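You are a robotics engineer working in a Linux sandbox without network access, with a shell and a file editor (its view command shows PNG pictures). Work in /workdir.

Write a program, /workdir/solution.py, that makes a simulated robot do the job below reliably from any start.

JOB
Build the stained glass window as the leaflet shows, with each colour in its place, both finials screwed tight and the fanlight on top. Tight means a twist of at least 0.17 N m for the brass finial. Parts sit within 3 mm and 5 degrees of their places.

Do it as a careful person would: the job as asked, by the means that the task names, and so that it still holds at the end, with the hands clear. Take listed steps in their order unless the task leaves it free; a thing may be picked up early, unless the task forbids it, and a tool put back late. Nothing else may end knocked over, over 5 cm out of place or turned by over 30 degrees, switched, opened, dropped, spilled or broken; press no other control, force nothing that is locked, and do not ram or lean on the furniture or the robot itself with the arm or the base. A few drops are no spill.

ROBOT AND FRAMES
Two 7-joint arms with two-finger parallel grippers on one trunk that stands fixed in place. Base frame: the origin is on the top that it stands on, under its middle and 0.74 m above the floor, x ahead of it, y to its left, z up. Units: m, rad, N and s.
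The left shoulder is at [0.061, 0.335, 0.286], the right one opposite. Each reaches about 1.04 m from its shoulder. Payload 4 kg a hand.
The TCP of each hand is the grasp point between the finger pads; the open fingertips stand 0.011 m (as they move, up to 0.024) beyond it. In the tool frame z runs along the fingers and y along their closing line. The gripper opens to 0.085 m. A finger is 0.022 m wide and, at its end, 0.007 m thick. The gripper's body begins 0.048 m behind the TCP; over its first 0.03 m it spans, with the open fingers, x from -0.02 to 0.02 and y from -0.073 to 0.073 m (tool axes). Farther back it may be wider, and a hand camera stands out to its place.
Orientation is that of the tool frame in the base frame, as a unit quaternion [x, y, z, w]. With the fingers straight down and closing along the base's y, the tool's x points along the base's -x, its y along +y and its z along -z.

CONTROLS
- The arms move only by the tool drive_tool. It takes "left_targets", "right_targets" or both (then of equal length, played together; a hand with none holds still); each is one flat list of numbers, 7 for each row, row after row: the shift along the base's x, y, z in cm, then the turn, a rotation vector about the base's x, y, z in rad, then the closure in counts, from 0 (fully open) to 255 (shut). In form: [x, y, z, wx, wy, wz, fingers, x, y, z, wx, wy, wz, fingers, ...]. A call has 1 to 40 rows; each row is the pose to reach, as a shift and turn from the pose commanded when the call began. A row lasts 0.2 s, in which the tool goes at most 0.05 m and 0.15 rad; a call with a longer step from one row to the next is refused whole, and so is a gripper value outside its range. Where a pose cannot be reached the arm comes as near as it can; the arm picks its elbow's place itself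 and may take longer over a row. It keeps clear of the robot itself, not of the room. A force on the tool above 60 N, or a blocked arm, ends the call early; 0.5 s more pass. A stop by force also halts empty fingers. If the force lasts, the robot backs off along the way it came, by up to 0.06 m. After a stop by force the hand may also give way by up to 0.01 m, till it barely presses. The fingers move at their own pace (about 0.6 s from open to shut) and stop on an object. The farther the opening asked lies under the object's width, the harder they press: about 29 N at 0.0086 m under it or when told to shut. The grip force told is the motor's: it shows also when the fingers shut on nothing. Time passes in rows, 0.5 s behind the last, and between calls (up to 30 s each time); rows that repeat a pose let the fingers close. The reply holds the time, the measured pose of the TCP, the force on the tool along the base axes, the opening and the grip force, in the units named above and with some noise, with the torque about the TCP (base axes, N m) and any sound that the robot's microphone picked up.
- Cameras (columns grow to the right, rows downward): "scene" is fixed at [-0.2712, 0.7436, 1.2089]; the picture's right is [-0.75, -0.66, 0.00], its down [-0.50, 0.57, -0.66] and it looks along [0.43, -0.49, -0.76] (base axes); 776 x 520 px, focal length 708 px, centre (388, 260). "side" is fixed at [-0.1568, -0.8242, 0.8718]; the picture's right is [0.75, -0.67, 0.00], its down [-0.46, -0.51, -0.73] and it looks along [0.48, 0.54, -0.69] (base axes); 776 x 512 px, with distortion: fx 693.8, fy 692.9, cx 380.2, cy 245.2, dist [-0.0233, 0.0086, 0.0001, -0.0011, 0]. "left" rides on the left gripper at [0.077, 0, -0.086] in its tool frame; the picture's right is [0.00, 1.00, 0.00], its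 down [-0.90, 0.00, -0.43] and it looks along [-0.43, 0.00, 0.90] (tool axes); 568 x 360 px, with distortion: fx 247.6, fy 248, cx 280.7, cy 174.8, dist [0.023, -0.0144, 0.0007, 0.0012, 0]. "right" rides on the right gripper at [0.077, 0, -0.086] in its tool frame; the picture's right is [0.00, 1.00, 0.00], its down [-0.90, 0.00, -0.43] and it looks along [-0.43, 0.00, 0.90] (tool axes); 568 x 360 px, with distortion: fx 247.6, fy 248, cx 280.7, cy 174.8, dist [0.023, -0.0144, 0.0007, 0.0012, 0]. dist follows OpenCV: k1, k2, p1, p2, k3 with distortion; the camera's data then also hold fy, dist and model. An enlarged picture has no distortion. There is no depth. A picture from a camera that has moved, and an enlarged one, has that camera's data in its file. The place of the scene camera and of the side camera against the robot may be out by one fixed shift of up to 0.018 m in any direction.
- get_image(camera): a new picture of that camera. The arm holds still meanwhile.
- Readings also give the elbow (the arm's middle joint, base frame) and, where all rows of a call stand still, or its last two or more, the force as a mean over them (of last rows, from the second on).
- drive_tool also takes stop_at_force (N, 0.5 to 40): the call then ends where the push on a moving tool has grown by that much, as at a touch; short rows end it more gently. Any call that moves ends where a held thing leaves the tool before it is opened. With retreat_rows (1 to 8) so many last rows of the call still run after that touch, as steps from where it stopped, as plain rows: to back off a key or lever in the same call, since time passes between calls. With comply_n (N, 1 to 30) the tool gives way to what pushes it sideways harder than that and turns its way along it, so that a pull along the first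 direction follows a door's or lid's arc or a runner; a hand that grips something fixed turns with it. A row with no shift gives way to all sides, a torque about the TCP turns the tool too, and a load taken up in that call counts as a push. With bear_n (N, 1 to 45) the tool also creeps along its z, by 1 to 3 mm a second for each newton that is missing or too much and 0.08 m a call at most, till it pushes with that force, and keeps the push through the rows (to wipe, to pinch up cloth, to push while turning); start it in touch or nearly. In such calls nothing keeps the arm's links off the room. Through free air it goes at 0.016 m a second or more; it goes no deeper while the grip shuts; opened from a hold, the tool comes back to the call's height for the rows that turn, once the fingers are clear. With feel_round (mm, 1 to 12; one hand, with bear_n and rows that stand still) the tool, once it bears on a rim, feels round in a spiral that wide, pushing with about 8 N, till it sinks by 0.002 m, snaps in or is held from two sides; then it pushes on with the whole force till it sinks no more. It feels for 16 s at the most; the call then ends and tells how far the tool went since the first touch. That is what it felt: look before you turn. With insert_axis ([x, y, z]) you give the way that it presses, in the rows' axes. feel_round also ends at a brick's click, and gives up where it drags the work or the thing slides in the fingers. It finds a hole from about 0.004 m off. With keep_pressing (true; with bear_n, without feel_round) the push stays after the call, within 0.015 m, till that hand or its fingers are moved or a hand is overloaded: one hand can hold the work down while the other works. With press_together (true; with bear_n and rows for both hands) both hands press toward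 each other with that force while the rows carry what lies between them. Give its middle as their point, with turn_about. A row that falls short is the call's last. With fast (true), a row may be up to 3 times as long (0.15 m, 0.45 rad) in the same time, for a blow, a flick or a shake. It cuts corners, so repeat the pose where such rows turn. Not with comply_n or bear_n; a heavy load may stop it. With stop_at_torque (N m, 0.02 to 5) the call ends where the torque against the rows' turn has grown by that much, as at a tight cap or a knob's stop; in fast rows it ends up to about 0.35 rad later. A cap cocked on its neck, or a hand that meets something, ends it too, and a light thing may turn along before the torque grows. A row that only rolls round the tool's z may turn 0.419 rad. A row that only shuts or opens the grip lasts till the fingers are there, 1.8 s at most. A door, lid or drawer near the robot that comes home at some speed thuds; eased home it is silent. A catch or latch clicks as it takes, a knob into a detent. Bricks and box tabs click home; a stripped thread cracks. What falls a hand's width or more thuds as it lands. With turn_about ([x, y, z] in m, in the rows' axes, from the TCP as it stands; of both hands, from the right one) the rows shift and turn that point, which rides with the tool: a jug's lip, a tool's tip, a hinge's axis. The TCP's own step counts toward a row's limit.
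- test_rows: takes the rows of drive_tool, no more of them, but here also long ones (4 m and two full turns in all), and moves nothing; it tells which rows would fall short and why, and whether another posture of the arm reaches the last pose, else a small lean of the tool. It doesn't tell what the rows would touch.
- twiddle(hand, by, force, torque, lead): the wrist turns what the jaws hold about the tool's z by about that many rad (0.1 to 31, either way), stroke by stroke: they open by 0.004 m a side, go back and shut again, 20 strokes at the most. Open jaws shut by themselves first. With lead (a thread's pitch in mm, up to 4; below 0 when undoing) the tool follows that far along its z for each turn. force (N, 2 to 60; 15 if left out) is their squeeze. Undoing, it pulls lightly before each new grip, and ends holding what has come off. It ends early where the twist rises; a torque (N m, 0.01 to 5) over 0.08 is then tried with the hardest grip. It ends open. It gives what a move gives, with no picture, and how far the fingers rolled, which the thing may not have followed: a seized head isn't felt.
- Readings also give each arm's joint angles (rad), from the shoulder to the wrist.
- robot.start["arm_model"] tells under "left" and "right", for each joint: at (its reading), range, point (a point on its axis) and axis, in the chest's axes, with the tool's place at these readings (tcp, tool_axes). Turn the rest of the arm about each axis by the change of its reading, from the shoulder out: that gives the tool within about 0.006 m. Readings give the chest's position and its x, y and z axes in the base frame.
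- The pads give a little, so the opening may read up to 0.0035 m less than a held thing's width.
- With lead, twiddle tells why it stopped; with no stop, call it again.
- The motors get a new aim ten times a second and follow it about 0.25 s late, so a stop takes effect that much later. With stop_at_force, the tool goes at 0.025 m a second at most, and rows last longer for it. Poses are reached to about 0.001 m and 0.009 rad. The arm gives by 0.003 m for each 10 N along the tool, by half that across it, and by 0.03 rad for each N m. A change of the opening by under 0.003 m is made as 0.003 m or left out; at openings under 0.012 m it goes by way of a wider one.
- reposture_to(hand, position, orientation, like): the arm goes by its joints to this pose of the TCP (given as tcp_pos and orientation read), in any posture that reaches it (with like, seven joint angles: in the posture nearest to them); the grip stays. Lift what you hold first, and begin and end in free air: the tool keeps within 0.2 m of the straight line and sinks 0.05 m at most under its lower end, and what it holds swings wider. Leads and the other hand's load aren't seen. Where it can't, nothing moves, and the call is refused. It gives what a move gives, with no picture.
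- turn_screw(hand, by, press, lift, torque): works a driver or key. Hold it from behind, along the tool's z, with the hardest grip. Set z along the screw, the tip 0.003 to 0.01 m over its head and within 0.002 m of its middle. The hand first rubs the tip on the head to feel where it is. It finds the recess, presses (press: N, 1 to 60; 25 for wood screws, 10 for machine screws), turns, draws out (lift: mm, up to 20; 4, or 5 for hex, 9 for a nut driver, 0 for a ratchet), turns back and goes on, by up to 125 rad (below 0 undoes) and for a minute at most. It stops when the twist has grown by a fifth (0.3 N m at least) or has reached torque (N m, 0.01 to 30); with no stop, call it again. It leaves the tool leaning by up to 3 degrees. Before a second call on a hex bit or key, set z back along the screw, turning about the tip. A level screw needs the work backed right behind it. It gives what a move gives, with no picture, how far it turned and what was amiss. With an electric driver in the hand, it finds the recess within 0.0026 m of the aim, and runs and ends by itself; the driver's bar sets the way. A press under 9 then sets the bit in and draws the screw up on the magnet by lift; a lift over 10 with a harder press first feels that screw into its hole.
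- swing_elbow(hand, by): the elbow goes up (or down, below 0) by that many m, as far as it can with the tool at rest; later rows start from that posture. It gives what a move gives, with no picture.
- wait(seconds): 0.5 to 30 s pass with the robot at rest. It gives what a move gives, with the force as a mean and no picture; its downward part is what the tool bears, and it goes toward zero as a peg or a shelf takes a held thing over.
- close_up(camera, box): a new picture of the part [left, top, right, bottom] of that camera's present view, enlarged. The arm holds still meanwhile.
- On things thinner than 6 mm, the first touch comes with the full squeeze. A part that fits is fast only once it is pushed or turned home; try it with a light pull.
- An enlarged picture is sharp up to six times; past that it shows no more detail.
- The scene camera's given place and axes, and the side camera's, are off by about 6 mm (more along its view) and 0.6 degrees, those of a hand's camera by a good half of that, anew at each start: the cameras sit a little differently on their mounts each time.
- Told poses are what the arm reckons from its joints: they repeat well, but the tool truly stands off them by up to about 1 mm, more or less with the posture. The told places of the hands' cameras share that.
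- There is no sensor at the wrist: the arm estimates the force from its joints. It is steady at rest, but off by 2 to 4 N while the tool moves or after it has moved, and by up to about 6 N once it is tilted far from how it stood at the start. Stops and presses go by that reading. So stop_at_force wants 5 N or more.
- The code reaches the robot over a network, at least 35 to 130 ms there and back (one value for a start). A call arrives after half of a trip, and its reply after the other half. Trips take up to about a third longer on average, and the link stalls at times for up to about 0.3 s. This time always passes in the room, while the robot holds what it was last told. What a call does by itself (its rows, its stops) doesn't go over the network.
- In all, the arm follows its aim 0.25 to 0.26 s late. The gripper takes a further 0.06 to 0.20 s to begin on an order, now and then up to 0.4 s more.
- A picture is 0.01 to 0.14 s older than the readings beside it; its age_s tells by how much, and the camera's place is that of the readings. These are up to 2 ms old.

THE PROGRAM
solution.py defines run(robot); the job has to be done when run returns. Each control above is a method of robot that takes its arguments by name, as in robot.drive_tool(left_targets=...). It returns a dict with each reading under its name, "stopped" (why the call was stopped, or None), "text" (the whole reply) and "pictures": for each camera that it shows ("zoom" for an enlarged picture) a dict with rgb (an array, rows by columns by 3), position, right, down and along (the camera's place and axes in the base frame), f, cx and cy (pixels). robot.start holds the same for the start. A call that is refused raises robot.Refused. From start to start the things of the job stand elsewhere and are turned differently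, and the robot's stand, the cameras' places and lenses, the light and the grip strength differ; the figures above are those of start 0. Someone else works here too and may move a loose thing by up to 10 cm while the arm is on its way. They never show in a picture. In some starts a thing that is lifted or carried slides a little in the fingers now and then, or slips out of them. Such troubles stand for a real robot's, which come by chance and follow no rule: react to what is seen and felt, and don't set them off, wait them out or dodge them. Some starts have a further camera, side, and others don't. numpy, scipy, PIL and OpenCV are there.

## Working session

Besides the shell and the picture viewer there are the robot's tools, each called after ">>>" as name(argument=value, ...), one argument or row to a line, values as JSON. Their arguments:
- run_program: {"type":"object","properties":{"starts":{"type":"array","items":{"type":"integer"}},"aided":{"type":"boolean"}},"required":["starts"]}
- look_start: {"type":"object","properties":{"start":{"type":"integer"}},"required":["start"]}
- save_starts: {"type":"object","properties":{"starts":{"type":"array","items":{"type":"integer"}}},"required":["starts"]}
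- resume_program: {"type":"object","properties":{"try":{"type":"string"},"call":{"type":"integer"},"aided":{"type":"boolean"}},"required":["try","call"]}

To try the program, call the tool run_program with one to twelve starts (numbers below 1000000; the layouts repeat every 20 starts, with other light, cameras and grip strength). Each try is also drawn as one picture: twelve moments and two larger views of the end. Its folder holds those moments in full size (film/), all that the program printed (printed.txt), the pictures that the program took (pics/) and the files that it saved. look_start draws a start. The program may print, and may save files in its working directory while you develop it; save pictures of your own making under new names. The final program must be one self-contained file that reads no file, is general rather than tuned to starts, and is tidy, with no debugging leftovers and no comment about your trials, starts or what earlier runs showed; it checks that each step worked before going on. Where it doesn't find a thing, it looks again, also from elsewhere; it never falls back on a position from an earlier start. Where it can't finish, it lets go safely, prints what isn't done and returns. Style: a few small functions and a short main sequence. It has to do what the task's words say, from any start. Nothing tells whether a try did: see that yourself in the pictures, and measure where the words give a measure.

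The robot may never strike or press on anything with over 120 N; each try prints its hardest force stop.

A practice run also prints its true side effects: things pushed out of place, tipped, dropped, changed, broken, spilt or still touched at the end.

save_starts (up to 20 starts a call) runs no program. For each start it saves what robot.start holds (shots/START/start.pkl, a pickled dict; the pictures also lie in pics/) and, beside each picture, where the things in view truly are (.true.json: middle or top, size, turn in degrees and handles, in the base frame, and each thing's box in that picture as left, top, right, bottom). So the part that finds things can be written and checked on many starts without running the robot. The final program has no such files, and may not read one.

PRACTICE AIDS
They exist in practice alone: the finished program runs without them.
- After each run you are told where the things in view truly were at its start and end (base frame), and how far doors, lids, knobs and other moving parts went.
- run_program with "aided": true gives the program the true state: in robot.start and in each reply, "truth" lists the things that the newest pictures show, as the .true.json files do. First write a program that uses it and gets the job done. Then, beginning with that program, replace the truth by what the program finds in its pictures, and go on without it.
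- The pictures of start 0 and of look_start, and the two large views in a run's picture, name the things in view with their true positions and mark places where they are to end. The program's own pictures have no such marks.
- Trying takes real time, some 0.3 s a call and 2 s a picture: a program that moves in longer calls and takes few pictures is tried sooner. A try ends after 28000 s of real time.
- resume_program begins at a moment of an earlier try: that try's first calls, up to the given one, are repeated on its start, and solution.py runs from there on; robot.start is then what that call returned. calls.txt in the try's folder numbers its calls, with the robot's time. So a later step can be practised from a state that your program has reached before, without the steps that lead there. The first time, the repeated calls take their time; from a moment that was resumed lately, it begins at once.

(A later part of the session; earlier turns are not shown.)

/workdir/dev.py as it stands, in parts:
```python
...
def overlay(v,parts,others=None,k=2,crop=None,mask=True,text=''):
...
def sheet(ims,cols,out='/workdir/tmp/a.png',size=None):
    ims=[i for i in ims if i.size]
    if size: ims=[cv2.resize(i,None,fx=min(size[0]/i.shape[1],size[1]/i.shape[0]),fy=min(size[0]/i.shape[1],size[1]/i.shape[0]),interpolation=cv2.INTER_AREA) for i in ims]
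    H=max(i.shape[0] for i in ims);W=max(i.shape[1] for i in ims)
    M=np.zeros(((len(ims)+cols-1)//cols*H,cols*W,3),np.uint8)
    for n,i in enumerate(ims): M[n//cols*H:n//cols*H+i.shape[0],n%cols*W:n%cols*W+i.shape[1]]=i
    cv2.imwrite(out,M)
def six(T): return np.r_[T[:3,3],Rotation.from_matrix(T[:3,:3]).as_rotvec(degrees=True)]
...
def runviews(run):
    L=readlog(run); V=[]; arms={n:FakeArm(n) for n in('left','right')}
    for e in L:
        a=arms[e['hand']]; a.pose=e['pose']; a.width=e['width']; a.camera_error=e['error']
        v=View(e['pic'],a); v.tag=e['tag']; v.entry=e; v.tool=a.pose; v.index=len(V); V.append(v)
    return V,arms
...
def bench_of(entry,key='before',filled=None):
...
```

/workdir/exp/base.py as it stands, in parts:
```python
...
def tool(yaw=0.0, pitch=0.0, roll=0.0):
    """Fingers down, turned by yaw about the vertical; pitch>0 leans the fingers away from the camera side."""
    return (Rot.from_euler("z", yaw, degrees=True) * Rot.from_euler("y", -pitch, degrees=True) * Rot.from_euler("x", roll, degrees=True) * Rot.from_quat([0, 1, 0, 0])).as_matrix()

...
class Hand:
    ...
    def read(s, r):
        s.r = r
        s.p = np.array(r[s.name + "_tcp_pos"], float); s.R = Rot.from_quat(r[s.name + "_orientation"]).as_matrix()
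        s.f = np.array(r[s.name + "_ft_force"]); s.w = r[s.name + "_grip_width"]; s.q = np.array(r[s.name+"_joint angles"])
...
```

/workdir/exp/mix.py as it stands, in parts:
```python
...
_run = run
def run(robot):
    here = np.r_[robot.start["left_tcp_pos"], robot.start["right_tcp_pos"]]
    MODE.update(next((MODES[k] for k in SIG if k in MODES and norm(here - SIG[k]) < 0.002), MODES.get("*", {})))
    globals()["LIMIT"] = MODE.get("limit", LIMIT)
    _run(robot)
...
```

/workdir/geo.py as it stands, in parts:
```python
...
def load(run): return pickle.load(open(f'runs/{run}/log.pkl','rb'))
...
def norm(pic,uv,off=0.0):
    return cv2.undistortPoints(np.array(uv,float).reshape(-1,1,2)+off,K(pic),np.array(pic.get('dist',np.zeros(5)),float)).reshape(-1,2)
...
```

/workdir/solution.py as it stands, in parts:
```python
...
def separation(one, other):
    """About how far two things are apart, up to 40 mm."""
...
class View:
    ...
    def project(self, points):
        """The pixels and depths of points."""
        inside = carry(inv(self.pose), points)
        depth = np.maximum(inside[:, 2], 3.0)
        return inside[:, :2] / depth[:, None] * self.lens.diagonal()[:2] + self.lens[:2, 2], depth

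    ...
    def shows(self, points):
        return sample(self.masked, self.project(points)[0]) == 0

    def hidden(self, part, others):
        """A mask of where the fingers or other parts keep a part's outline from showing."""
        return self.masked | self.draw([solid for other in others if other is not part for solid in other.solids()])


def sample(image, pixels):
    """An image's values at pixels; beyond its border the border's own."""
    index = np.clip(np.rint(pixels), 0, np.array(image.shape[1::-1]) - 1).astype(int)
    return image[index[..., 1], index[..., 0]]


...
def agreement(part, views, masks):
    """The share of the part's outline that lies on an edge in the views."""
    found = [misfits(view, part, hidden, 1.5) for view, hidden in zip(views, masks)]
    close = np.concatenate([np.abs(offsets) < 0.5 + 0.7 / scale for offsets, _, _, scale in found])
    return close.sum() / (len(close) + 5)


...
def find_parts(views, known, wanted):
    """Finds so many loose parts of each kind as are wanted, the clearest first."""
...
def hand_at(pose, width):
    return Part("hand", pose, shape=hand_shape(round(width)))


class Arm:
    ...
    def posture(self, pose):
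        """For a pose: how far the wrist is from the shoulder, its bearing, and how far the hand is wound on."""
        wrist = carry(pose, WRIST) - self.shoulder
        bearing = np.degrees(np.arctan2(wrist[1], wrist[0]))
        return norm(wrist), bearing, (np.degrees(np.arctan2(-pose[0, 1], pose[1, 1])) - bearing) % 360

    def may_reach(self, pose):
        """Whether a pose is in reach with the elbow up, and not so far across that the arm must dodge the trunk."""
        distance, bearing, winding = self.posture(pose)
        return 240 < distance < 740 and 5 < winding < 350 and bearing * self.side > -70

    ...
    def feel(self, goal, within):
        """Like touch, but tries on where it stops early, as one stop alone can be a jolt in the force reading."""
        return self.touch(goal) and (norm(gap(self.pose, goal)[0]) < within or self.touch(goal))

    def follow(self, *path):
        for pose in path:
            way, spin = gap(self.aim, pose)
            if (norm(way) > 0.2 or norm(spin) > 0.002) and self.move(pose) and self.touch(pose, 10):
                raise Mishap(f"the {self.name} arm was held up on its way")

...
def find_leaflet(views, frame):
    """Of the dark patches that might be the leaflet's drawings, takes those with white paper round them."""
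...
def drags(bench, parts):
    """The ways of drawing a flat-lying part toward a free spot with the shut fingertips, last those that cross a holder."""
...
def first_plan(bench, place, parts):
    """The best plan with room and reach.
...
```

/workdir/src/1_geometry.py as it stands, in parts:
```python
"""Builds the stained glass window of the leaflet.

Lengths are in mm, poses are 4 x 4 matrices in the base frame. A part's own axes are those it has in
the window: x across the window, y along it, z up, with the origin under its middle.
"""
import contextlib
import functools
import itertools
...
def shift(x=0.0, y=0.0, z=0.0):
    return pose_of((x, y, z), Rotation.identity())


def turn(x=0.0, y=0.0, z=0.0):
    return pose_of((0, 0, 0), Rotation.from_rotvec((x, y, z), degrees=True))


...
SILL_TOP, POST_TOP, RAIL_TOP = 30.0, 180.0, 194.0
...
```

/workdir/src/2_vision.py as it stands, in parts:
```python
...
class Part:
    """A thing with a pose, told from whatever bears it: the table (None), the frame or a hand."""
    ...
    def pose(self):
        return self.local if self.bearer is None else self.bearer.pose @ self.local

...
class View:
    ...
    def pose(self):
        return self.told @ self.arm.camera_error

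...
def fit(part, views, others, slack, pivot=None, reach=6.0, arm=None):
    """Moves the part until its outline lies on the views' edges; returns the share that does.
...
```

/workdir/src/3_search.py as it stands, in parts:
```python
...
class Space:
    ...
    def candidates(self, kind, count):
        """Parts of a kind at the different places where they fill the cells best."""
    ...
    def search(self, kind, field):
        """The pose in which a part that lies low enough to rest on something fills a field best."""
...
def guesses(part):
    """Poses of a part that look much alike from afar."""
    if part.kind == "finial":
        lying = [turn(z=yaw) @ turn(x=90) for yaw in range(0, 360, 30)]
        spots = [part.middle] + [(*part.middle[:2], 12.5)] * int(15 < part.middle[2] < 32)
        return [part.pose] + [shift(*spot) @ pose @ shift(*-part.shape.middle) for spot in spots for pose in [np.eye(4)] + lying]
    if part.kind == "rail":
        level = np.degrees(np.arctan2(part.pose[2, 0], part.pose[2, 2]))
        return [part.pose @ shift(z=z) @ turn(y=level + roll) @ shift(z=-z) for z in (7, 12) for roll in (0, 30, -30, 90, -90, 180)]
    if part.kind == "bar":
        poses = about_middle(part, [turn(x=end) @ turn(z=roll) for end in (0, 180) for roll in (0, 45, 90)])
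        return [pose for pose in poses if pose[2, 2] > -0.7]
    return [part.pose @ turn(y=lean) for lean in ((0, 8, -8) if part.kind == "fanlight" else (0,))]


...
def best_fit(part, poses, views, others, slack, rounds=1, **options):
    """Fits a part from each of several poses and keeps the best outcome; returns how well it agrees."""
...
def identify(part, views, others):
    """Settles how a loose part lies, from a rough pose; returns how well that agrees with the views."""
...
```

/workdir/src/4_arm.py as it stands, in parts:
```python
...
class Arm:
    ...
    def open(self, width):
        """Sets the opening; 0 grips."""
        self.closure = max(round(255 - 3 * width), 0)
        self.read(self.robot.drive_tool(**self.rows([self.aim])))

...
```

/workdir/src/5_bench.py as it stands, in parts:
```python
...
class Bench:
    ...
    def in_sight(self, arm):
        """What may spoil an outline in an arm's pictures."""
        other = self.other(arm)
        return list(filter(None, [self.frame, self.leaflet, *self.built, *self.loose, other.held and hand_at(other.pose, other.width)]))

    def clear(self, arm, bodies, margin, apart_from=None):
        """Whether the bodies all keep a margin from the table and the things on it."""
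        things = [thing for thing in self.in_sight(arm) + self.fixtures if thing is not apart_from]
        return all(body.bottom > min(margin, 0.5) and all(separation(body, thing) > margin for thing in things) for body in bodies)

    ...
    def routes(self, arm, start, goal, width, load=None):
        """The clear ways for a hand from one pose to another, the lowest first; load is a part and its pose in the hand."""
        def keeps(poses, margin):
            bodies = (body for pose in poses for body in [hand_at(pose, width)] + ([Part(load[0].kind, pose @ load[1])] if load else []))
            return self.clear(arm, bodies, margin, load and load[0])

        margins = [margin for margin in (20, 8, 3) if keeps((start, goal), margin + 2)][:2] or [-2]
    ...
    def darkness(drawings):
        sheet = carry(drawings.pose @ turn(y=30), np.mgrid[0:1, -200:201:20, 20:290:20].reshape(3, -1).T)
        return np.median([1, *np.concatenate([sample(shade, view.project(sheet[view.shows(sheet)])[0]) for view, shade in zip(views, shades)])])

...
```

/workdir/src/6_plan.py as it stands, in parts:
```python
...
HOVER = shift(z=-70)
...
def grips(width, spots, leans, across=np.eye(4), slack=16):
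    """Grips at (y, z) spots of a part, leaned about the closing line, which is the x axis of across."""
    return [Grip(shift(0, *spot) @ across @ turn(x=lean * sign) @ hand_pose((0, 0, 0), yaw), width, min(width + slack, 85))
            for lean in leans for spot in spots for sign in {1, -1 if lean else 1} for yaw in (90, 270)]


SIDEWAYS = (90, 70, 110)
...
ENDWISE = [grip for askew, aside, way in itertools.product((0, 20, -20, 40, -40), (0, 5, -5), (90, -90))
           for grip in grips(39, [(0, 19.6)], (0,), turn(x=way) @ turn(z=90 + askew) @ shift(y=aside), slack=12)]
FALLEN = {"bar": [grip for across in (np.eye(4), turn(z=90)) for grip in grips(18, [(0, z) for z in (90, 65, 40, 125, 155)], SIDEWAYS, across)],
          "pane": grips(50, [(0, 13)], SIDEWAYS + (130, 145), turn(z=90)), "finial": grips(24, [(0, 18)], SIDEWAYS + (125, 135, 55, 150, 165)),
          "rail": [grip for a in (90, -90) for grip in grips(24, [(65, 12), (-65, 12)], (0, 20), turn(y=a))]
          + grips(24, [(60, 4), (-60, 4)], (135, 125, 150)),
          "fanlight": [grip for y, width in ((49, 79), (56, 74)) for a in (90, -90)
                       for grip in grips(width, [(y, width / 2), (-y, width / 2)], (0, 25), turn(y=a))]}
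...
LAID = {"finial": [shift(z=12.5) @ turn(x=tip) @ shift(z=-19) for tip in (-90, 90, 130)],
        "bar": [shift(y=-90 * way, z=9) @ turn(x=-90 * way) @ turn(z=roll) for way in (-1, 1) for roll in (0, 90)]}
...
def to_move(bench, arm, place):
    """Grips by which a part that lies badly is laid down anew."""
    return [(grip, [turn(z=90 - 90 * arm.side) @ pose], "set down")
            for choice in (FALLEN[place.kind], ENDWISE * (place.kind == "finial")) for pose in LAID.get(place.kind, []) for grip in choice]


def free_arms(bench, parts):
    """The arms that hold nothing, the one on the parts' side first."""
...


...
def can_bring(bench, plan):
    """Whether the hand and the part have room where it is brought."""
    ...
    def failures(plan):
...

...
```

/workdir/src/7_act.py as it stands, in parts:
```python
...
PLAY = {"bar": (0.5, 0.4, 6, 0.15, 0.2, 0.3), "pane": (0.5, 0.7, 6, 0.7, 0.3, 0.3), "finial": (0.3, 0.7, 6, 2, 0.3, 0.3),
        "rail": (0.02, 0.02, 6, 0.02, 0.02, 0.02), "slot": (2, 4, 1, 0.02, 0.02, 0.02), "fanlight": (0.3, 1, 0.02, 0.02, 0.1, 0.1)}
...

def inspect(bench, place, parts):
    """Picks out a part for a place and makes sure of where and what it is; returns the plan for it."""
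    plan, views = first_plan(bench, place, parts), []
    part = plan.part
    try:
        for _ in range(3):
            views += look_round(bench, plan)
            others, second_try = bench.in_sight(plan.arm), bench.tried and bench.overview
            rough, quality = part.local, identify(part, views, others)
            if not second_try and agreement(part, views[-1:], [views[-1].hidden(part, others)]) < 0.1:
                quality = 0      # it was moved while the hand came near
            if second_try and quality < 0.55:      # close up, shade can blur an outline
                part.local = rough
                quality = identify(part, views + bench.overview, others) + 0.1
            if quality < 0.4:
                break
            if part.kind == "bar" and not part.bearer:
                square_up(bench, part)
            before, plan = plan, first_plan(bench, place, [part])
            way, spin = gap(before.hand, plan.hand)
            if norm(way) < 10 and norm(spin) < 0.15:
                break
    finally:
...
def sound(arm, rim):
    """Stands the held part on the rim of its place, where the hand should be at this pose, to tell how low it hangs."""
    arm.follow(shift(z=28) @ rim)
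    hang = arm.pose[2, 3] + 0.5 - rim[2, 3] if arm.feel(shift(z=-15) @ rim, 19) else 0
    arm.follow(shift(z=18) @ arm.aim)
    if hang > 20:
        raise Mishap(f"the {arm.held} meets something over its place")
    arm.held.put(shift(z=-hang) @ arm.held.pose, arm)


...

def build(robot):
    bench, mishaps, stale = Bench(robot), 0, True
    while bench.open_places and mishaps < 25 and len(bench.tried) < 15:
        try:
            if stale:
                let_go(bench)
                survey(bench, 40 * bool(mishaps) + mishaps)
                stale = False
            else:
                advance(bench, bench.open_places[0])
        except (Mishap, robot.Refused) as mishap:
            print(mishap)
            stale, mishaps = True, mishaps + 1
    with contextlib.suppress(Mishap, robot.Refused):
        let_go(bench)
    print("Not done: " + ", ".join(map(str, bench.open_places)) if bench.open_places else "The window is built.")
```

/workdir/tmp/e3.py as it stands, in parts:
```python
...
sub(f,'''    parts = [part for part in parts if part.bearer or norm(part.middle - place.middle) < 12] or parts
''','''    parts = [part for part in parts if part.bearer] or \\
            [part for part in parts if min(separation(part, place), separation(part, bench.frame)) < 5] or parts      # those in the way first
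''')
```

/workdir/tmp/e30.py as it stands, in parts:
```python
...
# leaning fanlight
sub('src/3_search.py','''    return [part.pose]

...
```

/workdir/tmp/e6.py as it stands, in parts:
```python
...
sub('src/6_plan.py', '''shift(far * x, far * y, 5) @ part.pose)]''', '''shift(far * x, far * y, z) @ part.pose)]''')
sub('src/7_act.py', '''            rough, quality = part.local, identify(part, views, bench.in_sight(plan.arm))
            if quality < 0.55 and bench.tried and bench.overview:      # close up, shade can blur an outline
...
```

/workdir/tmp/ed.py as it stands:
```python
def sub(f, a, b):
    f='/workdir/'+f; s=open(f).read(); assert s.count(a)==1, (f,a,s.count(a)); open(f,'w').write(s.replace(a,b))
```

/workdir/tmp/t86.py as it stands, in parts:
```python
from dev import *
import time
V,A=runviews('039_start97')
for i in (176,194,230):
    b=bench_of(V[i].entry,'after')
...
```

View /workdir/tmp/a.png

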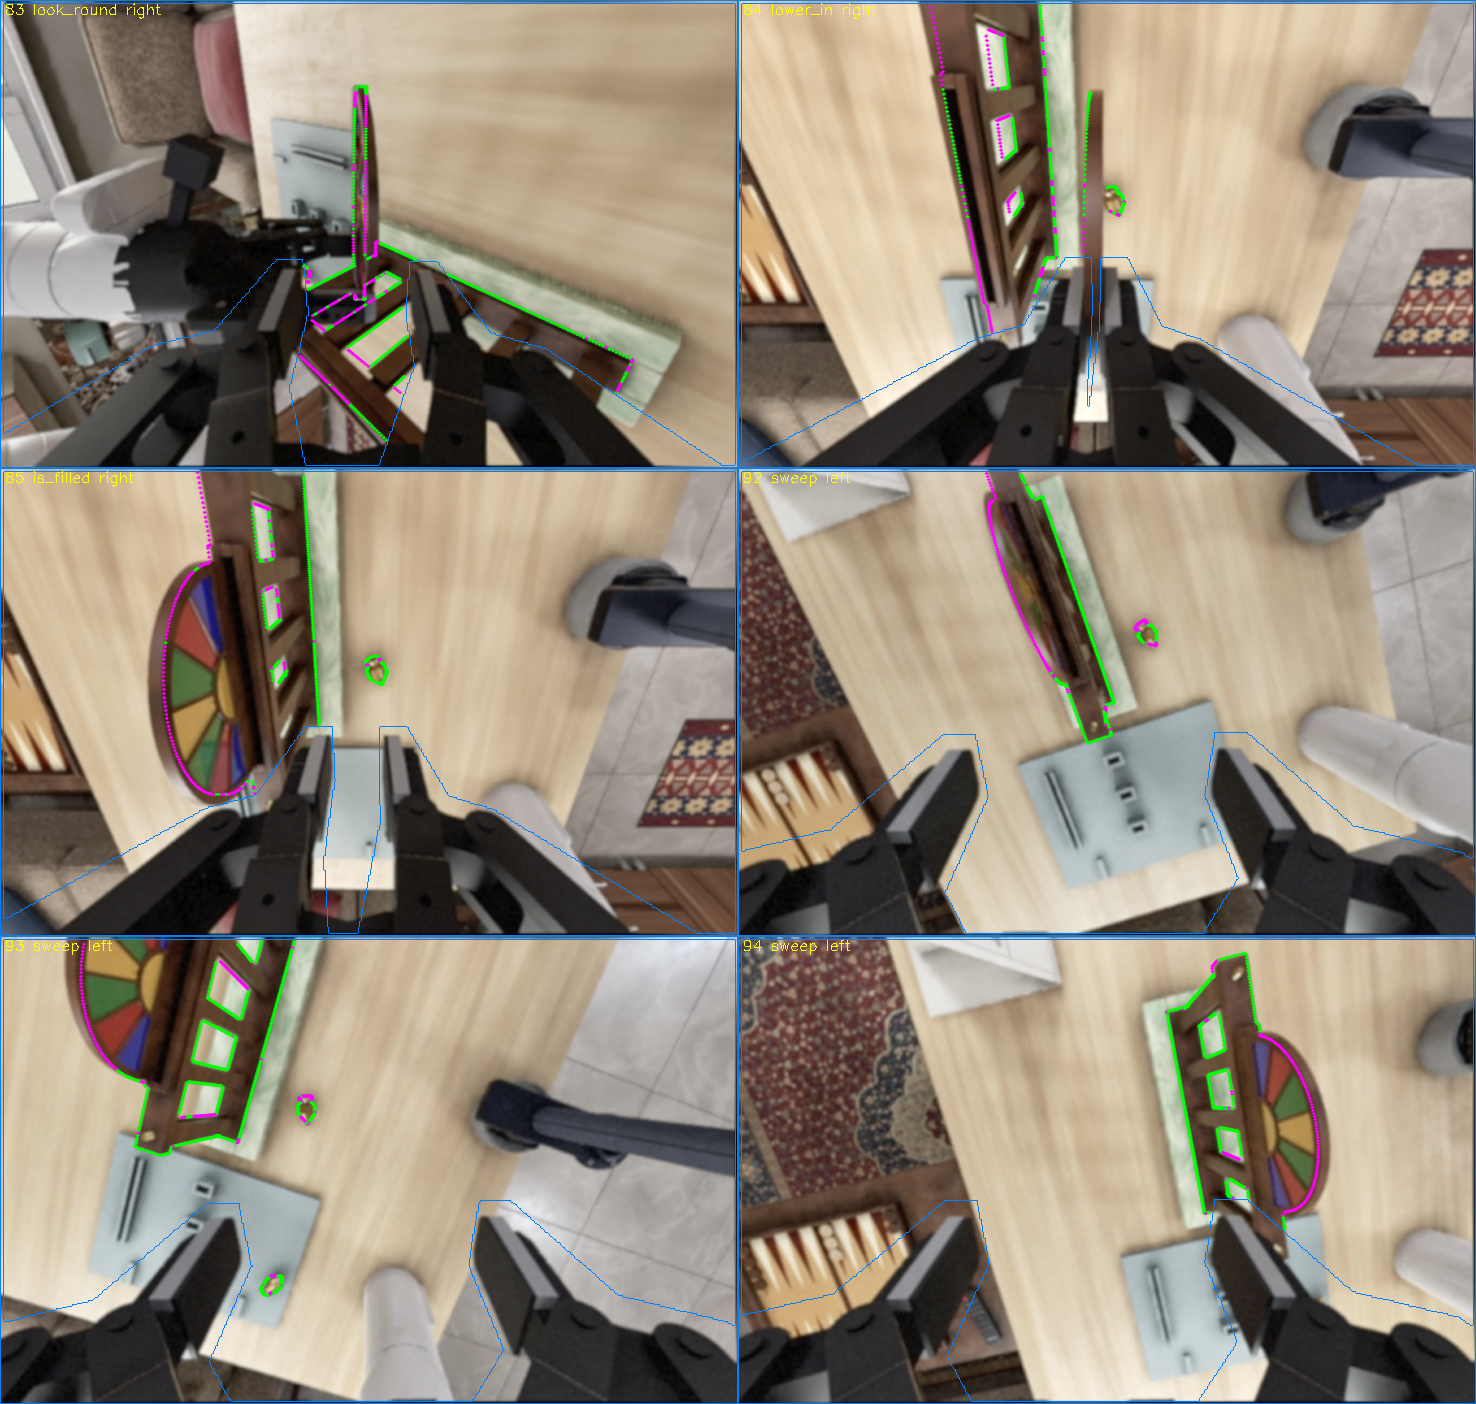

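```bash
cd /workdir && grep -E "frame q" runs/041_start109/printed.txt | sed 's/  */ /g' | tail -5; cat > tmp/t88.py <<'EOF'
import glob,re,collections,numpy as np
S=collections.defaultdict(list); F=collections.defaultdict(list); I=collections.defaultdict(list)
for f in sorted(glob.glob('/workdir/runs/03[0-9]*/printed.txt')+glob.glob('/workdir/runs/04*/printed.txt')):
    kind=None
    for l in open(f):
        m=re.search(r'pick (left|right) (?:\w+ )?(bar|pane|rail|finial|fanlight)',l)
        if m: kind=m[2]; arm=m[1]
        m=re.search(r'sounded \[(.*?)\]',l)
        if m: S[kind].append(float(m[1].split()[2]))
        m=re.search(r'frame q (\S+) moved \[(.*?)\]',l)
        if m and kind: F[kind].append((float(m[1]),float(m[2].split()[0]),f[14:26],l.split()[0]))
        m=re.search(r'  in \[(.*?)\]',l)
        if m and kind=='fanlight': I[arm].append(round(float(m[1].split()[0]),1))
for k,v in S.items(): v=np.sort(v); print(k,len(v),v[:8],v[-4:])
for k,v in F.items(): print(k,len(v),'q pct',np.percentile([e[0] for e in v],[0,1,5,50]),[e for e in v if abs(e[1])>1.6][:8])
print(dict(I))
EOF
python3 tmp/t88.py
```

```text
#212 t=298 frame q 0.92 moved [-0.14 0.13 -0.01 -0.02] pic 42
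#237 t=325 frame q 0.92 moved [-0.14 0.16 -0.01 -0.03] pic 46
#251 t=343 frame q 0.83 moved [ 0.52 -0.01 -0.03 0.03] pic 47
#463 t=641 frame q 0.87 moved [ 1.28 0.04 -0. -0.09] pic 84
#496 t=676 frame q 0.88 moved [-0.82 -0. -0.02 0.02] pic 85
bar 150 [-23.24 -17.77 -10.15  -4.52  -2.49  -1.85  -1.79  -1.76] [10.56 10.57 10.66 10.96]
rail 40 [-4.83 -2.55 -2.3  -2.18 -2.1  -1.24 -0.95 -0.67] [2.02 2.14 2.28 4.42]
finial 64 [-23.24  -3.67  -2.2   -1.38  -1.17  -0.98  -0.96  -0.93] [1.24 1.29 1.38 2.27]
fanlight 33 [-11.34  -3.16  -2.2   -1.93  -1.66  -1.62  -1.58  -1.57] [-0.51 -0.49 -0.49 -0.08]
bar 296 q pct [0.54 0.69 0.76 0.84] [(0.74, 1.82, '031_start66/', '#118'), (0.93, 1.98, '039_start96/', '#323'), (0.78, 1.83, '039_start97/', '#121'), (0.9, 1.7, '040_start107', '#122')]
pane 657 q pct [0.54   0.6356 0.708  0.83  ] [(0.76, 1.95, '031_start70/', '#226'), (0.83, -1.94, '036_start82/', '#491'), (0.84, -1.63, '037_start88/', '#831'), (0.69, -1.72, '037_start88/', '#974'), (0.82, 1.7, '037_start88/', '#984'), (0.85, -2.05, '040_start107', '#237')]
rail 79 q pct [0.69   0.7056 0.73   0.84  ] [(0.86, -2.31, '039_start96/', '#361')]
finial 129 q pct [0.65   0.7456 0.784  0.89  ] [(0.93, 1.89, '035_start76/', '#871'), (0.76, 2.41, '038_start93/', '#1055')]
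fanlight 66 q pct [0.78   0.7995 0.82   0.885 ] [(0.9, 1.76, '031_start66/', '#1304'), (0.87, 1.95, '038_start93/', '#1084'), (0.81, 1.66, '041_start111', '#828')]
{'left': [-1.4, 0.9, 0.5, 1.3, 0.0, 0.4, -0.3, 0.1, 0.6, 1.8, 0.3, 0.0, -0.4, 0.7, -0.6, 0.1, 0.6, 0.7, 0.7, 0.6, -0.1, 1.6, 0.0, 0.4, 1.0, 1.6, 0.9, 0.6, -0.0], 'right': [-0.5, 0.5, 5.2, -0.1]}
```

```bash
cd /workdir && cat > tmp/t89.py <<'EOF'
from dev import *
V,A=runviews('041_start109'); views=V[86:104]
b=bench_of(V[104].entry,'before'); known=[b.frame,b.leaflet,*b.built]
print([p.kind for p in b.built])
for x,z,lean in ((0,0,0),(0,0,8),(5,0,0),(5,10,0),(8,10,0),(11,0,0),(0,10,8)):
    p=Part('fanlight',b.frame.pose@shift(x,0,194+z)@turn(y=lean))
    q=fit(p,views,known,(5,5,5,10,10,10)); r=Part('fanlight',b.frame.pose@shift(x,0,194+z)@turn(y=lean)); q2=identify(r,views,known)
    print((x,z,lean),round(q,2),six(inv(b.frame.pose)@p.pose),'| identify',round(q2,2),six(inv(b.frame.pose)@r.pose))
v=V[84]; b=bench_of(v.entry,'before'); fit(b.frame,[v],[b.frame,*b.built,*b.loose],(1.5, 0.3, 0.2, 0.02, 0.02, 0.2), reach=4)
held=[p for p in b.loose if p.kind=='fanlight'][0]
for x in (-3,-1.5,0,1.5,3):
    slot=Part("slot", shift(x,0,POST_TOP), b.frame); q=fit(slot,[v],[held],(1, 1.5, 0.02, 0.02, 0.02, 0.3), reach=3); print(x,round(q,2),six(slot.local))
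slot=Part("slot", shift(0,0,POST_TOP), b.frame); fit(slot,[v],[held],(1, 1.5, 0.02, 0.02, 0.02, 0.3), reach=3)
sheet([overlay(v,[slot],[held],k=5,crop=slot),overlay(v,[],k=5,crop=slot)],2)
EOF
./py tmp/t89.py
```

```text
['bar', 'bar', 'bar', 'rail']
(0, 0, 0) 0.44 [  1.45   1.12 195.05   0.27  -2.26   1.14] | identify 0.47 [  0.52   2.77 197.33  -0.02  -0.3   -0.39]
(0, 0, 8) 0.36 [ 10.74  -0.12 191.05  -1.44  -1.71   0.17] | identify 0.47 [ -0.09   2.94 197.2   -0.02   0.03  -0.66]
(5, 0, 0) 0.37 [  8.69  -2.63 195.07  -0.17  -0.96  -1.15] | identify 0.46 [  1.09   0.43 192.51   0.04  -3.46   1.74]
(5, 10, 0) 0.89 [  5.82   0.97 204.8   -0.73   0.04   0.21] | identify 0.88 [  6.24   1.07 204.78  -0.02  -0.23   0.2 ]
(8, 10, 0) 0.88 [  5.85   1.02 204.82  -0.5    0.02   0.23] | identify 0.89 [  6.23   1.07 204.78  -0.02  -0.22   0.19]
(11, 0, 0) 0.37 [ 10.94   0.35 191.45  -0.36  -1.91   0.22] | identify 0.35 [ 11.02   0.2  190.74  -0.01  -1.84   0.1 ]
(0, 10, 8) 0.87 [  5.83   1.03 204.82  -0.47   0.04   0.23] | identify 0.89 [  6.25   1.07 204.78  -0.02  -0.24   0.19]
-3 0.0 [ -3.   0. 180.   0.   0.   0.]
-1.5 0.0 [ -1.5   0.  180.    0.    0.    0. ]
0 0.88 [  3.28   0.28 180.    -0.    -0.     0.79]
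1.5 0.94 [  3.27   2.45 180.    -0.    -0.     0.79]
3 0.94 [  3.29   2.41 180.    -0.    -0.     0.8 ]
```

View /workdir/tmp/a.png

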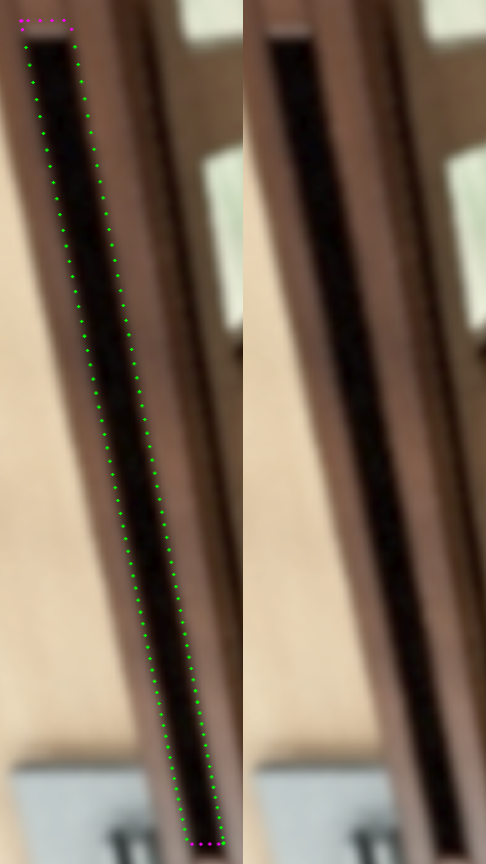

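```bash
cd /workdir && cat > tmp/e7.py <<'EOF'
from ed import sub
sub('src/7_act.py', '''    arm.follow(shift(z=28) @ rim)
    hang = arm.pose[2, 3] + 0.5 - rim[2, 3] if arm.feel(shift(z=-15) @ rim, 19) else 0
''', '''    depth = 7 if arm.held.kind == "fanlight" else 15      # any deeper, and it has missed the rim
    arm.follow(shift(z=28) @ rim)
    hang = arm.pose[2, 3] + 0.5 - rim[2, 3] if arm.feel(shift(z=-depth) @ rim, depth + 4) else 0
''')
sub('src/3_search.py', '''    return [part.pose @ turn(y=lean) for lean in ((0, 8, -8) if part.kind == "fanlight" else (0,))]
''', '''    if part.kind == "fanlight":      # it may lean in a slot, or stand on the slot's rim
        return [part.pose @ change for change in (turn(), turn(y=8), turn(y=-8), shift(z=10))]
    return [part.pose]
''')
sub('src/7_act.py', 'def build(robot):', 'def run(robot):')
EOF
PYTHONPATH=tmp python3 tmp/e7.py; cat > mk <<'EOF'
#!/bin/bash
# mk 'MODES dict'
cd /workdir; (cat src/*.py | sed 's/^def run(robot):/def build(robot):/'; cat exp/hooks.py exp/mix.py; echo "MODES = ${1:-dict()}") > solution.py; python3 -m py_compile solution.py
EOF
grep -l Traceback runs/*/printed.txt | tail; for f in $(grep -l Traceback runs/*/printed.txt | tail -8); do echo $f; grep -E "^[A-Za-z.]*Error" $f; done
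./py tmp/t89.py | head -5; cat src/*.py > /tmp/final.py; python3 -m pyflakes /tmp/final.py 2>&1 | head; awk '{ if (length($0)>140) n++ } END {print n, "lines >140"}' /tmp/final.py; awk '{print length($0)}' /tmp/final.py | sort -n | tail -3
```

```text
runs/003_start0/printed.txt
runs/016_start3/printed.txt
runs/016_start5/printed.txt
runs/016_start6/printed.txt
runs/017_start5/printed.txt
runs/017_start8/printed.txt
runs/003_start0/printed.txt
KeyError: 'left_tcp_pos'
runs/016_start3/printed.txt
runs/016_start5/printed.txt
runs/016_start6/printed.txt
runs/017_start5/printed.txt
NameError: name 'Enough' is not defined
runs/017_start8/printed.txt
NameError: name 'Enough' is not defined
['bar', 'bar', 'bar', 'rail']
(0, 0, 0) 0.44 [  1.45   1.12 195.05   0.27  -2.26   1.14] | identify 0.88 [  6.15   1.05 204.81  -0.02  -0.15   0.19]
(0, 0, 8) 0.36 [ 10.74  -0.12 191.05  -1.44  -1.71   0.17] | identify 0.88 [  6.26   1.06 204.78  -0.02  -0.24   0.19]
(5, 0, 0) 0.37 [  8.69  -2.63 195.07  -0.17  -0.96  -1.15] | identify 0.89 [  6.23   1.07 204.78  -0.02  -0.22   0.2 ]
(5, 10, 0) 0.89 [  5.82   0.97 204.8   -0.73   0.04   0.21] | identify 0.88 [  6.24   1.07 204.78  -0.02  -0.23   0.2 ]
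python3.13: No module named pyflakes
5 lines >140
144
144
145
```

```bash
cd /workdir && grep -il "crack" runs/0[34]*/printed.txt runs/0[34]*/calls.txt | head; awk 'length($0)>136 {print FILENAME":"FNR": "$0}' src/*.py; python3 - <<'EOF'
import ast,re,collections
s=open('/tmp/final.py').read(); t=ast.parse(s)
names=[n.name for n in ast.walk(t) if isinstance(n,(ast.FunctionDef,ast.ClassDef))]+[x.id for n in t.body if isinstance(n,ast.Assign) for tt in n.targets for x in ast.walk(tt) if isinstance(x,ast.Name)]+[a.asname or a.name for n in t.body if isinstance(n,(ast.Import,ast.ImportFrom)) for a in n.names]
print([n for n in names if len(re.findall(r'\b'+n+r'\b',s))<2])
for f in ast.walk(t):
    if isinstance(f,ast.FunctionDef):
        st={x.id for x in ast.walk(f) if isinstance(x,ast.Name) and isinstance(x.ctx,ast.Store)}|{a.arg for a in f.args.args}
        ld={x.id for x in ast.walk(f) if isinstance(x,ast.Name) and isinstance(x.ctx,ast.Load)}
        if st-ld-{'_','self'}: print(f.name,st-ld-{'_','self'})
L=sorted(((f.end_lineno-f.lineno+1,f.name) for f in ast.walk(t) if isinstance(f,ast.FunctionDef)),reverse=True); print(len(L),L[:6])
EOF
grep -n "#" src/*.py | grep -v "# ----" | sed 's/.*#/#/' | cut -c1-150
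```

```text
src/3_search.py:216:                 seen += [Part(kind, flat.pose @ shift(-25, 0, 11) @ turn(y=90)) for flat in space.candidates("lying pane", min(missing, 2))]
src/5_bench.py:70:             bodies = (body for pose in poses for body in [hand_at(pose, width)] + ([Part(load[0].kind, pose @ load[1])] if load else []))
src/5_bench.py:141:         return np.median([1, *np.concatenate([sample(shade, view.project(sheet[view.shows(sheet)])[0]) for view, shade in zip(views, shades)])])
src/5_bench.py:145:     rated = [(darkness(drawings) + 0.02 * k, Part("leaflet", drawings.pose)) for k, drawings in enumerate(space.candidates("drawings", 6))]
src/6_plan.py:25: FALLEN = {"bar": [grip for across in (np.eye(4), turn(z=90)) for grip in grips(18, [(0, z) for z in (90, 65, 40, 125, 155)], SIDEWAYS, across)],
src/6_plan.py:26:           "pane": grips(50, [(0, 13)], SIDEWAYS + (130, 145), turn(z=90)), "finial": grips(24, [(0, 18)], SIDEWAYS + (125, 135, 55, 150, 165)),
src/6_plan.py:88:     return any(taker.may_reach(hand) and taker.may_reach(hand @ HOVER) and separation(hand_at(hand, width), giving) > 6 for hand, width in hands)
src/6_plan.py:95:     return any(all(plan.arm.may_reach(pose) and bench.clear(plan.arm, [hand_at(pose, 40)], 8, plan.part) for pose in (hand, hand @ HOVER))
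src/6_plan.py:118:             for choice in (FALLEN[place.kind], ENDWISE * (place.kind == "finial")) for pose in LAID.get(place.kind, []) for grip in choice]
src/6_plan.py:152:     return norm(way) + np.degrees(norm(spin)) + sum(4 * max(abs(plan.arm.posture(pose)[2] - 175) - 100, 0) for pose in (plan.hand, last))
src/6_plan.py:176:         for z, arm, (x, y), yaw in itertools.product((5, 23), free_arms(bench, [part]), (way / norm(way) for way in ways), (90, 270, 180)):
src/6_plan.py:207:             if sum(np.allclose(hand, plan.hand, atol=0.1) for hand in asked) < 8 and failures(plan) <= allowed and can_bring(bench, plan):
src/7_act.py:124:     seen = any(best_fit(part, poses, [view], behind, PLAY[part.kind], pivot=pads, reach=4) > 0.3 for behind in (bench.in_sight(arm), []))
src/7_act.py:252:             [part for part in parts if min(separation(part, place), separation(part, bench.frame)) < 5] or parts      # those in the way first
['run', '__str__']
to_move {'bench'}
142 [(29, 'inspect'), (26, 'lower_in'), (24, 'search'), (24, 'fit'), (23, 'pick'), (22, 'edge_offsets')]
# from bar to bar
# from the frame's middle to a stud
# the straight part under the fanlight's arc
# the foot is hidden in its holder
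# Only the tint tells a part from its shadow: it is higher for wood or brass than for the table and the trays.
# a pane's rim is narrow
# the green slab is much like brass
# Hues are the logarithms of red over green and of green over blue, less those of the table top.
# it stands on its straight edge
# it may lean in a slot, or stand on the slot's rim
# the gleam of brass blots out some of its outline
# seen from above, a lying one fills a whole block of cells
# in the tool frame
# the plans tried for the next place; the last survey's views while they hold
# it can't sit too low, but may seem to from above
# contact: where the pads meet the part, as a tool frame in its axes; width: the part's there; opening: the fingers' beforehand
# hand: the pose that takes the part; held: the part's pose in that hand; goal: the pose that the part is brought to
# where a part meets its place
# from these a lying finial can be stood up
# the closing fingers stand it up
# at first a part keeps its facing
# the hand's poses of the plans that were out of reach; none of them may take up all the tries
# by how much a part has to go past its entry
# How freely a part's pose between the pads is fitted, in mm and degrees. The camera can't tell how low the fanlight hangs.
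# Where a part can be stood beside its place: how far across, how far toward the middle, and how high.
# N m
# to see a long part's end
# it was moved while the hand came near
# close up, shade can blur an outline
# feel for the ground
# closing fingers reach farther
# a twisted tenon jams, and would lift the tray
# A pane that slides far in a leaning grip turns as well, which doesn't show edge-on.
# another one for each try
# any deeper, and it has missed the rim
# as firm as the pads allow, since the wrist's reading is coarse
# those in the way first
```

```bash
cd /workdir && cat > tmp/e8.py <<'EOF'
from ed import sub
sub('src/1_geometry.py', '''"""Builds the stained glass window of the leaflet.

''', '''"""Builds the stained glass window of the leaflet.

The hand cameras look the table over, and the parts' outlines are fitted to their pictures. Then, in the
leaflet's order, each part is looked at closely, picked up, felt into its place and checked there. After
any mishap the table is looked over anew, and a fallen part is stood up or passed to the other hand.

''')
sub('src/3_search.py', '''                seen += [Part(kind, flat.pose @ shift(-25, 0, 11) @ turn(y=90)) for flat in space.candidates("lying pane", min(missing, 2))]
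''', '''                blocks = space.candidates("lying pane", min(missing, 2))
                seen += [Part(kind, block.pose @ shift(-25, 0, 11) @ turn(y=90)) for block in blocks]
''')
sub('src/5_bench.py', '''        def keeps(poses, margin):
            bodies = (body for pose in poses for body in [hand_at(pose, width)] + ([Part(load[0].kind, pose @ load[1])] if load else []))
            return self.clear(arm, bodies, margin, load and load[0])
''', '''        def bodies(pose):
            return [hand_at(pose, width)] + ([Part(load[0].kind, pose @ load[1])] if load else [])

        def keeps(poses, margin):
            return self.clear(arm, (body for pose in poses for body in bodies(pose)), margin, load and load[0])
''')
sub('src/5_bench.py', '''        return np.median([1, *np.concatenate([sample(shade, view.project(sheet[view.shows(sheet)])[0]) for view, shade in zip(views, shades)])])
''', '''        seen = [sample(shade, view.project(sheet[view.shows(sheet)])[0]) for view, shade in zip(views, shades)]
        return np.median([1, *np.concatenate(seen)])
''')
sub('src/5_bench.py', '''    rated = [(darkness(drawings) + 0.02 * k, Part("leaflet", drawings.pose)) for k, drawings in enumerate(space.candidates("drawings", 6))]
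''', '''    patches = enumerate(space.candidates("drawings", 6))
    rated = [(darkness(drawings) + 0.02 * k, Part("leaflet", drawings.pose)) for k, drawings in patches]
''')
sub('src/6_plan.py', '''FALLEN = {"bar": [grip for across in (np.eye(4), turn(z=90)) for grip in grips(18, [(0, z) for z in (90, 65, 40, 125, 155)], SIDEWAYS, across)],
          "pane": grips(50, [(0, 13)], SIDEWAYS + (130, 145), turn(z=90)), "finial": grips(24, [(0, 18)], SIDEWAYS + (125, 135, 55, 150, 165)),
''', '''FALLEN = {"bar": [grip for across in (np.eye(4), turn(z=90))
                  for grip in grips(18, [(0, z) for z in (90, 65, 40, 125, 155)], SIDEWAYS, across)],
          "pane": grips(50, [(0, 13)], SIDEWAYS + (130, 145), turn(z=90)),
          "finial": grips(24, [(0, 18)], SIDEWAYS + (125, 135, 55, 150, 165)),
''')
sub('src/6_plan.py', '''    return any(taker.may_reach(hand) and taker.may_reach(hand @ HOVER) and separation(hand_at(hand, width), giving) > 6 for hand, width in hands)
''', '''    return any(taker.may_reach(hand) and taker.may_reach(hand @ HOVER) and separation(hand_at(hand, width), giving) > 6
               for hand, width in hands)
''')
sub('src/6_plan.py', '''    return any(all(plan.arm.may_reach(pose) and bench.clear(plan.arm, [hand_at(pose, 40)], 8, plan.part) for pose in (hand, hand @ HOVER))
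               for hand, _ in taken)
''', '''    return any(all(plan.arm.may_reach(pose) and bench.clear(plan.arm, [hand_at(pose, 40)], 8, plan.part)
                   for pose in (hand, hand @ HOVER)) for hand, _ in taken)
''')
sub('src/6_plan.py', '''    return [(grip, [turn(z=90 - 90 * arm.side) @ pose], "set down")
            for choice in (FALLEN[place.kind], ENDWISE * (place.kind == "finial")) for pose in LAID.get(place.kind, []) for grip in choice]
''', '''    choices = FALLEN[place.kind], ENDWISE if place.kind == "finial" else []
    return [(grip, [turn(z=90 - 90 * arm.side) @ pose], "set down")
            for choice in choices for pose in LAID.get(place.kind, []) for grip in choice]
''')
sub('src/6_plan.py', '''    return norm(way) + np.degrees(norm(spin)) + sum(4 * max(abs(plan.arm.posture(pose)[2] - 175) - 100, 0) for pose in (plan.hand, last))
''', '''    strain = sum(max(abs(plan.arm.posture(pose)[2] - 175) - 100, 0) for pose in (plan.hand, last))
    return norm(way) + np.degrees(norm(spin)) + 4 * strain
''')
sub('src/6_plan.py', '''        for z, arm, (x, y), yaw in itertools.product((5, 23), free_arms(bench, [part]), (way / norm(way) for way in ways), (90, 270, 180)):
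''', '''        headings = [way / norm(way) for way in ways]
        for z, arm, (x, y), yaw in itertools.product((5, 23), free_arms(bench, [part]), headings, (90, 270, 180)):
''')
sub('src/6_plan.py', '''            if sum(np.allclose(hand, plan.hand, atol=0.1) for hand in asked) < 8 and failures(plan) <= allowed and can_bring(bench, plan):
''', '''            repeats = sum(np.allclose(hand, plan.hand, atol=0.1) for hand in asked)
            if repeats < 8 and failures(plan) <= allowed and can_bring(bench, plan):
''')
sub('src/7_act.py', '''    seen = any(best_fit(part, poses, [view], behind, PLAY[part.kind], pivot=pads, reach=4) > 0.3 for behind in (bench.in_sight(arm), []))
''', '''    seen = any(best_fit(part, poses, [view], behind, PLAY[part.kind], pivot=pads, reach=4) > 0.3
               for behind in (bench.in_sight(arm), []))
''')
sub('src/7_act.py', '''    parts = [part for part in parts if part.bearer] or \\
            [part for part in parts if min(separation(part, place), separation(part, bench.frame)) < 5] or parts      # those in the way first
    plan, bench.overview = inspect(bench, place, parts), []
''', '''    held = [part for part in parts if part.bearer]
    in_the_way = [part for part in parts if min(separation(part, place), separation(part, bench.frame)) < 5]
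    plan, bench.overview = inspect(bench, place, held or in_the_way or parts), []
''')
sub('src/7_act.py', '''            others, second_try = bench.in_sight(plan.arm), bench.tried and bench.overview
            rough, quality = part.local, identify(part, views, others)
            if not second_try and agreement(part, views[-1:], [views[-1].hidden(part, others)]) < 0.1:
                quality = 0      # it was moved while the hand came near
            if second_try and quality < 0.55:      # close up, shade can blur an outline
                part.local = rough
                quality = identify(part, views + bench.overview, others) + 0.1
''', '''            quality = measure(bench, part, views)
''')
sub('src/7_act.py', '''def inspect(bench, place, parts):''', '''def measure(bench, part, views):
    """Settles a part's pose from close views; returns how sure that is."""
    others, after_mishap = bench.in_sight(views[-1].arm), bench.tried and bench.overview
    rough, quality = part.local, identify(part, views, others)
    if not after_mishap and agreement(part, views[-1:], [views[-1].hidden(part, others)]) < 0.1:
        return 0.0      # it was moved while the hand came near
    if after_mishap and quality < 0.55:      # close up, shade can blur an outline
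        part.local = rough
        return identify(part, views + bench.overview, others) + 0.1
    return quality


def inspect(bench, place, parts):''')
sub('src/7_act.py', '''      # another one for each try''', '''      # another one for each attempt''')
sub('src/5_bench.py', '''# the plans tried for the next place;''', '''# the plans begun for the next place;''')
sub('src/6_plan.py', '''none of them may take up all the tries''', '''no one of them may use up the count''')
sub('src/7_act.py', '''def run(robot):
''', '''def run(robot):
    """Fills the places one by one, and looks the table over at first and after each mishap."""
''')
EOF
PYTHONPATH=tmp python3 tmp/e8.py && cat src/*.py > solution.py && python3 -m py_compile solution.py && wc -l solution.py && awk '{print length($0)}' solution.py | sort -n | tail -1 && cp -r src old/src_v12 && cp solution.py old/final_v12.py && sed -i 's/for x,y,z,tip in \[.*\]:/for x,y,z,tip in [(250,364,20,90),(490,70,12,126)]:/' tmp/t82.py && ./py tmp/t82.py && sed -i 's/039_start97/041_start112/; s/(176,194,230)/(120,)/' tmp/t86.py && ./py tmp/t86.py; tail -22 solution.py; rm -f runs/040_*/log.pks
```

```text
1427 solution.py
136
(250, 364, 90, 0) l24 d214 up1.0 h223 1s
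(250, 364, 90, 60) l24 d214 up1.0 h223 1s
(250, 364, 90, 90) l24 d432 up1.0 h164 1s
(250, 364, 90, 180) l24 d214 up1.0 h73 1s
(250, 364, 90, 250) l24 d385 up0.0 h254 | l24 d7 up1.0 h71 1s
(490, 70, 126, 0) l24 d1 up0.0 h98 | l24 d7 up1.0 h71 1s
(490, 70, 126, 60) l24 d1 up0.0 h68 | l24 d7 up1.0 h71 1s
(490, 70, 126, 90) l24 d1 up0.0 h69 | l24 d7 up1.0 h71 1s
(490, 70, 126, 180) l24 d1 up0.0 h68 | l24 d7 up1.0 h71 1s
(490, 70, 126, 250) l24 d1 up-0.6 h65 | l24 d1 up0.0 h157 | l24 d83 up1.0 h71 3s
        arm.open(max(arm.width, 22))
        bench.withdraw(arm)
        arm.open(85)


def run(robot):
    """Fills the places one by one, and looks the table over at first and after each mishap."""
    bench, mishaps, stale = Bench(robot), 0, True
    while bench.open_places and mishaps < 25 and len(bench.tried) < 15:
        try:
            if stale:
                let_go(bench)
                survey(bench, 40 * bool(mishaps) + mishaps)
                stale = False
            else:
                advance(bench, bench.open_places[0])
        except (Mishap, robot.Refused) as mishap:
            print(mishap)
            stale, mishaps = True, mishaps + 1
    with contextlib.suppress(Mishap, robot.Refused):
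        let_go(bench)
    print("Not done: " + ", ".join(map(str, bench.open_places)) if bench.open_places else "The window is built.")
Traceback (most recent call last):
  File "/workdir/tmp/t86.py", line 5, in <module>
    b=bench_of(V[i].entry,'after')
  File "/workdir/dev.py", line 68, in bench_of
    b=Bench(FakeRobot()); S=entry[key]
                            ~~~~~^^^^^
KeyError: 'after'
```

```bash
cd /workdir && cat > tmp/t90.py <<'EOF'
from dev import *
V,A=runviews('041_start112')
L=[v.index for v in V if v.tag=='look_round']
i=L[2]; b=bench_of(V[i].entry,'before'); arms={a.name:a for a in b.arms}
for v in V: arms[v.arm.name].camera_error=V[i].entry['error'] if v.arm.name==V[i].arm.name else v.arm.camera_error; v.arm=arms[v.arm.name]
p=min((p for p in b.loose if p.kind=='bar'),key=lambda p:norm(p.middle-V[i].tool[:3,3]))
print('measure',measure(b,p,V[i-2:i+1])); b.tried=[1]; b.overview=V[:9]; print(measure(b,p,V[i-2:i+1]))
print('leaflet',six(find_leaflet(V[:28],b.frame).pose))
print(Counter(q.kind for q in find_parts(V[:28],[b.frame,b.leaflet],Counter(pane=12,bar=3))))
b=bench_of(V[L[-1]].entry,'before')
for _ in range(18): b.open_places.pop(0)
for a in b.arms: a.pose=a.aim=a.rest
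p=[p for p in b.loose if p.kind=='fanlight'][0]
print(next(drags(b,[p])).purpose, first_plan(b,b.open_places[0],[p]).purpose)
EOF
./py tmp/t90.py; cmp solution.py old/final_v12.py && echo same
```

```text
measure 0.9216101694915254
0.923728813559322
leaflet [ 528.45 -409.48    0.      0.      0.      0.62]
Counter({'pane': 12, 'bar': 3})
drag hand over
same
```

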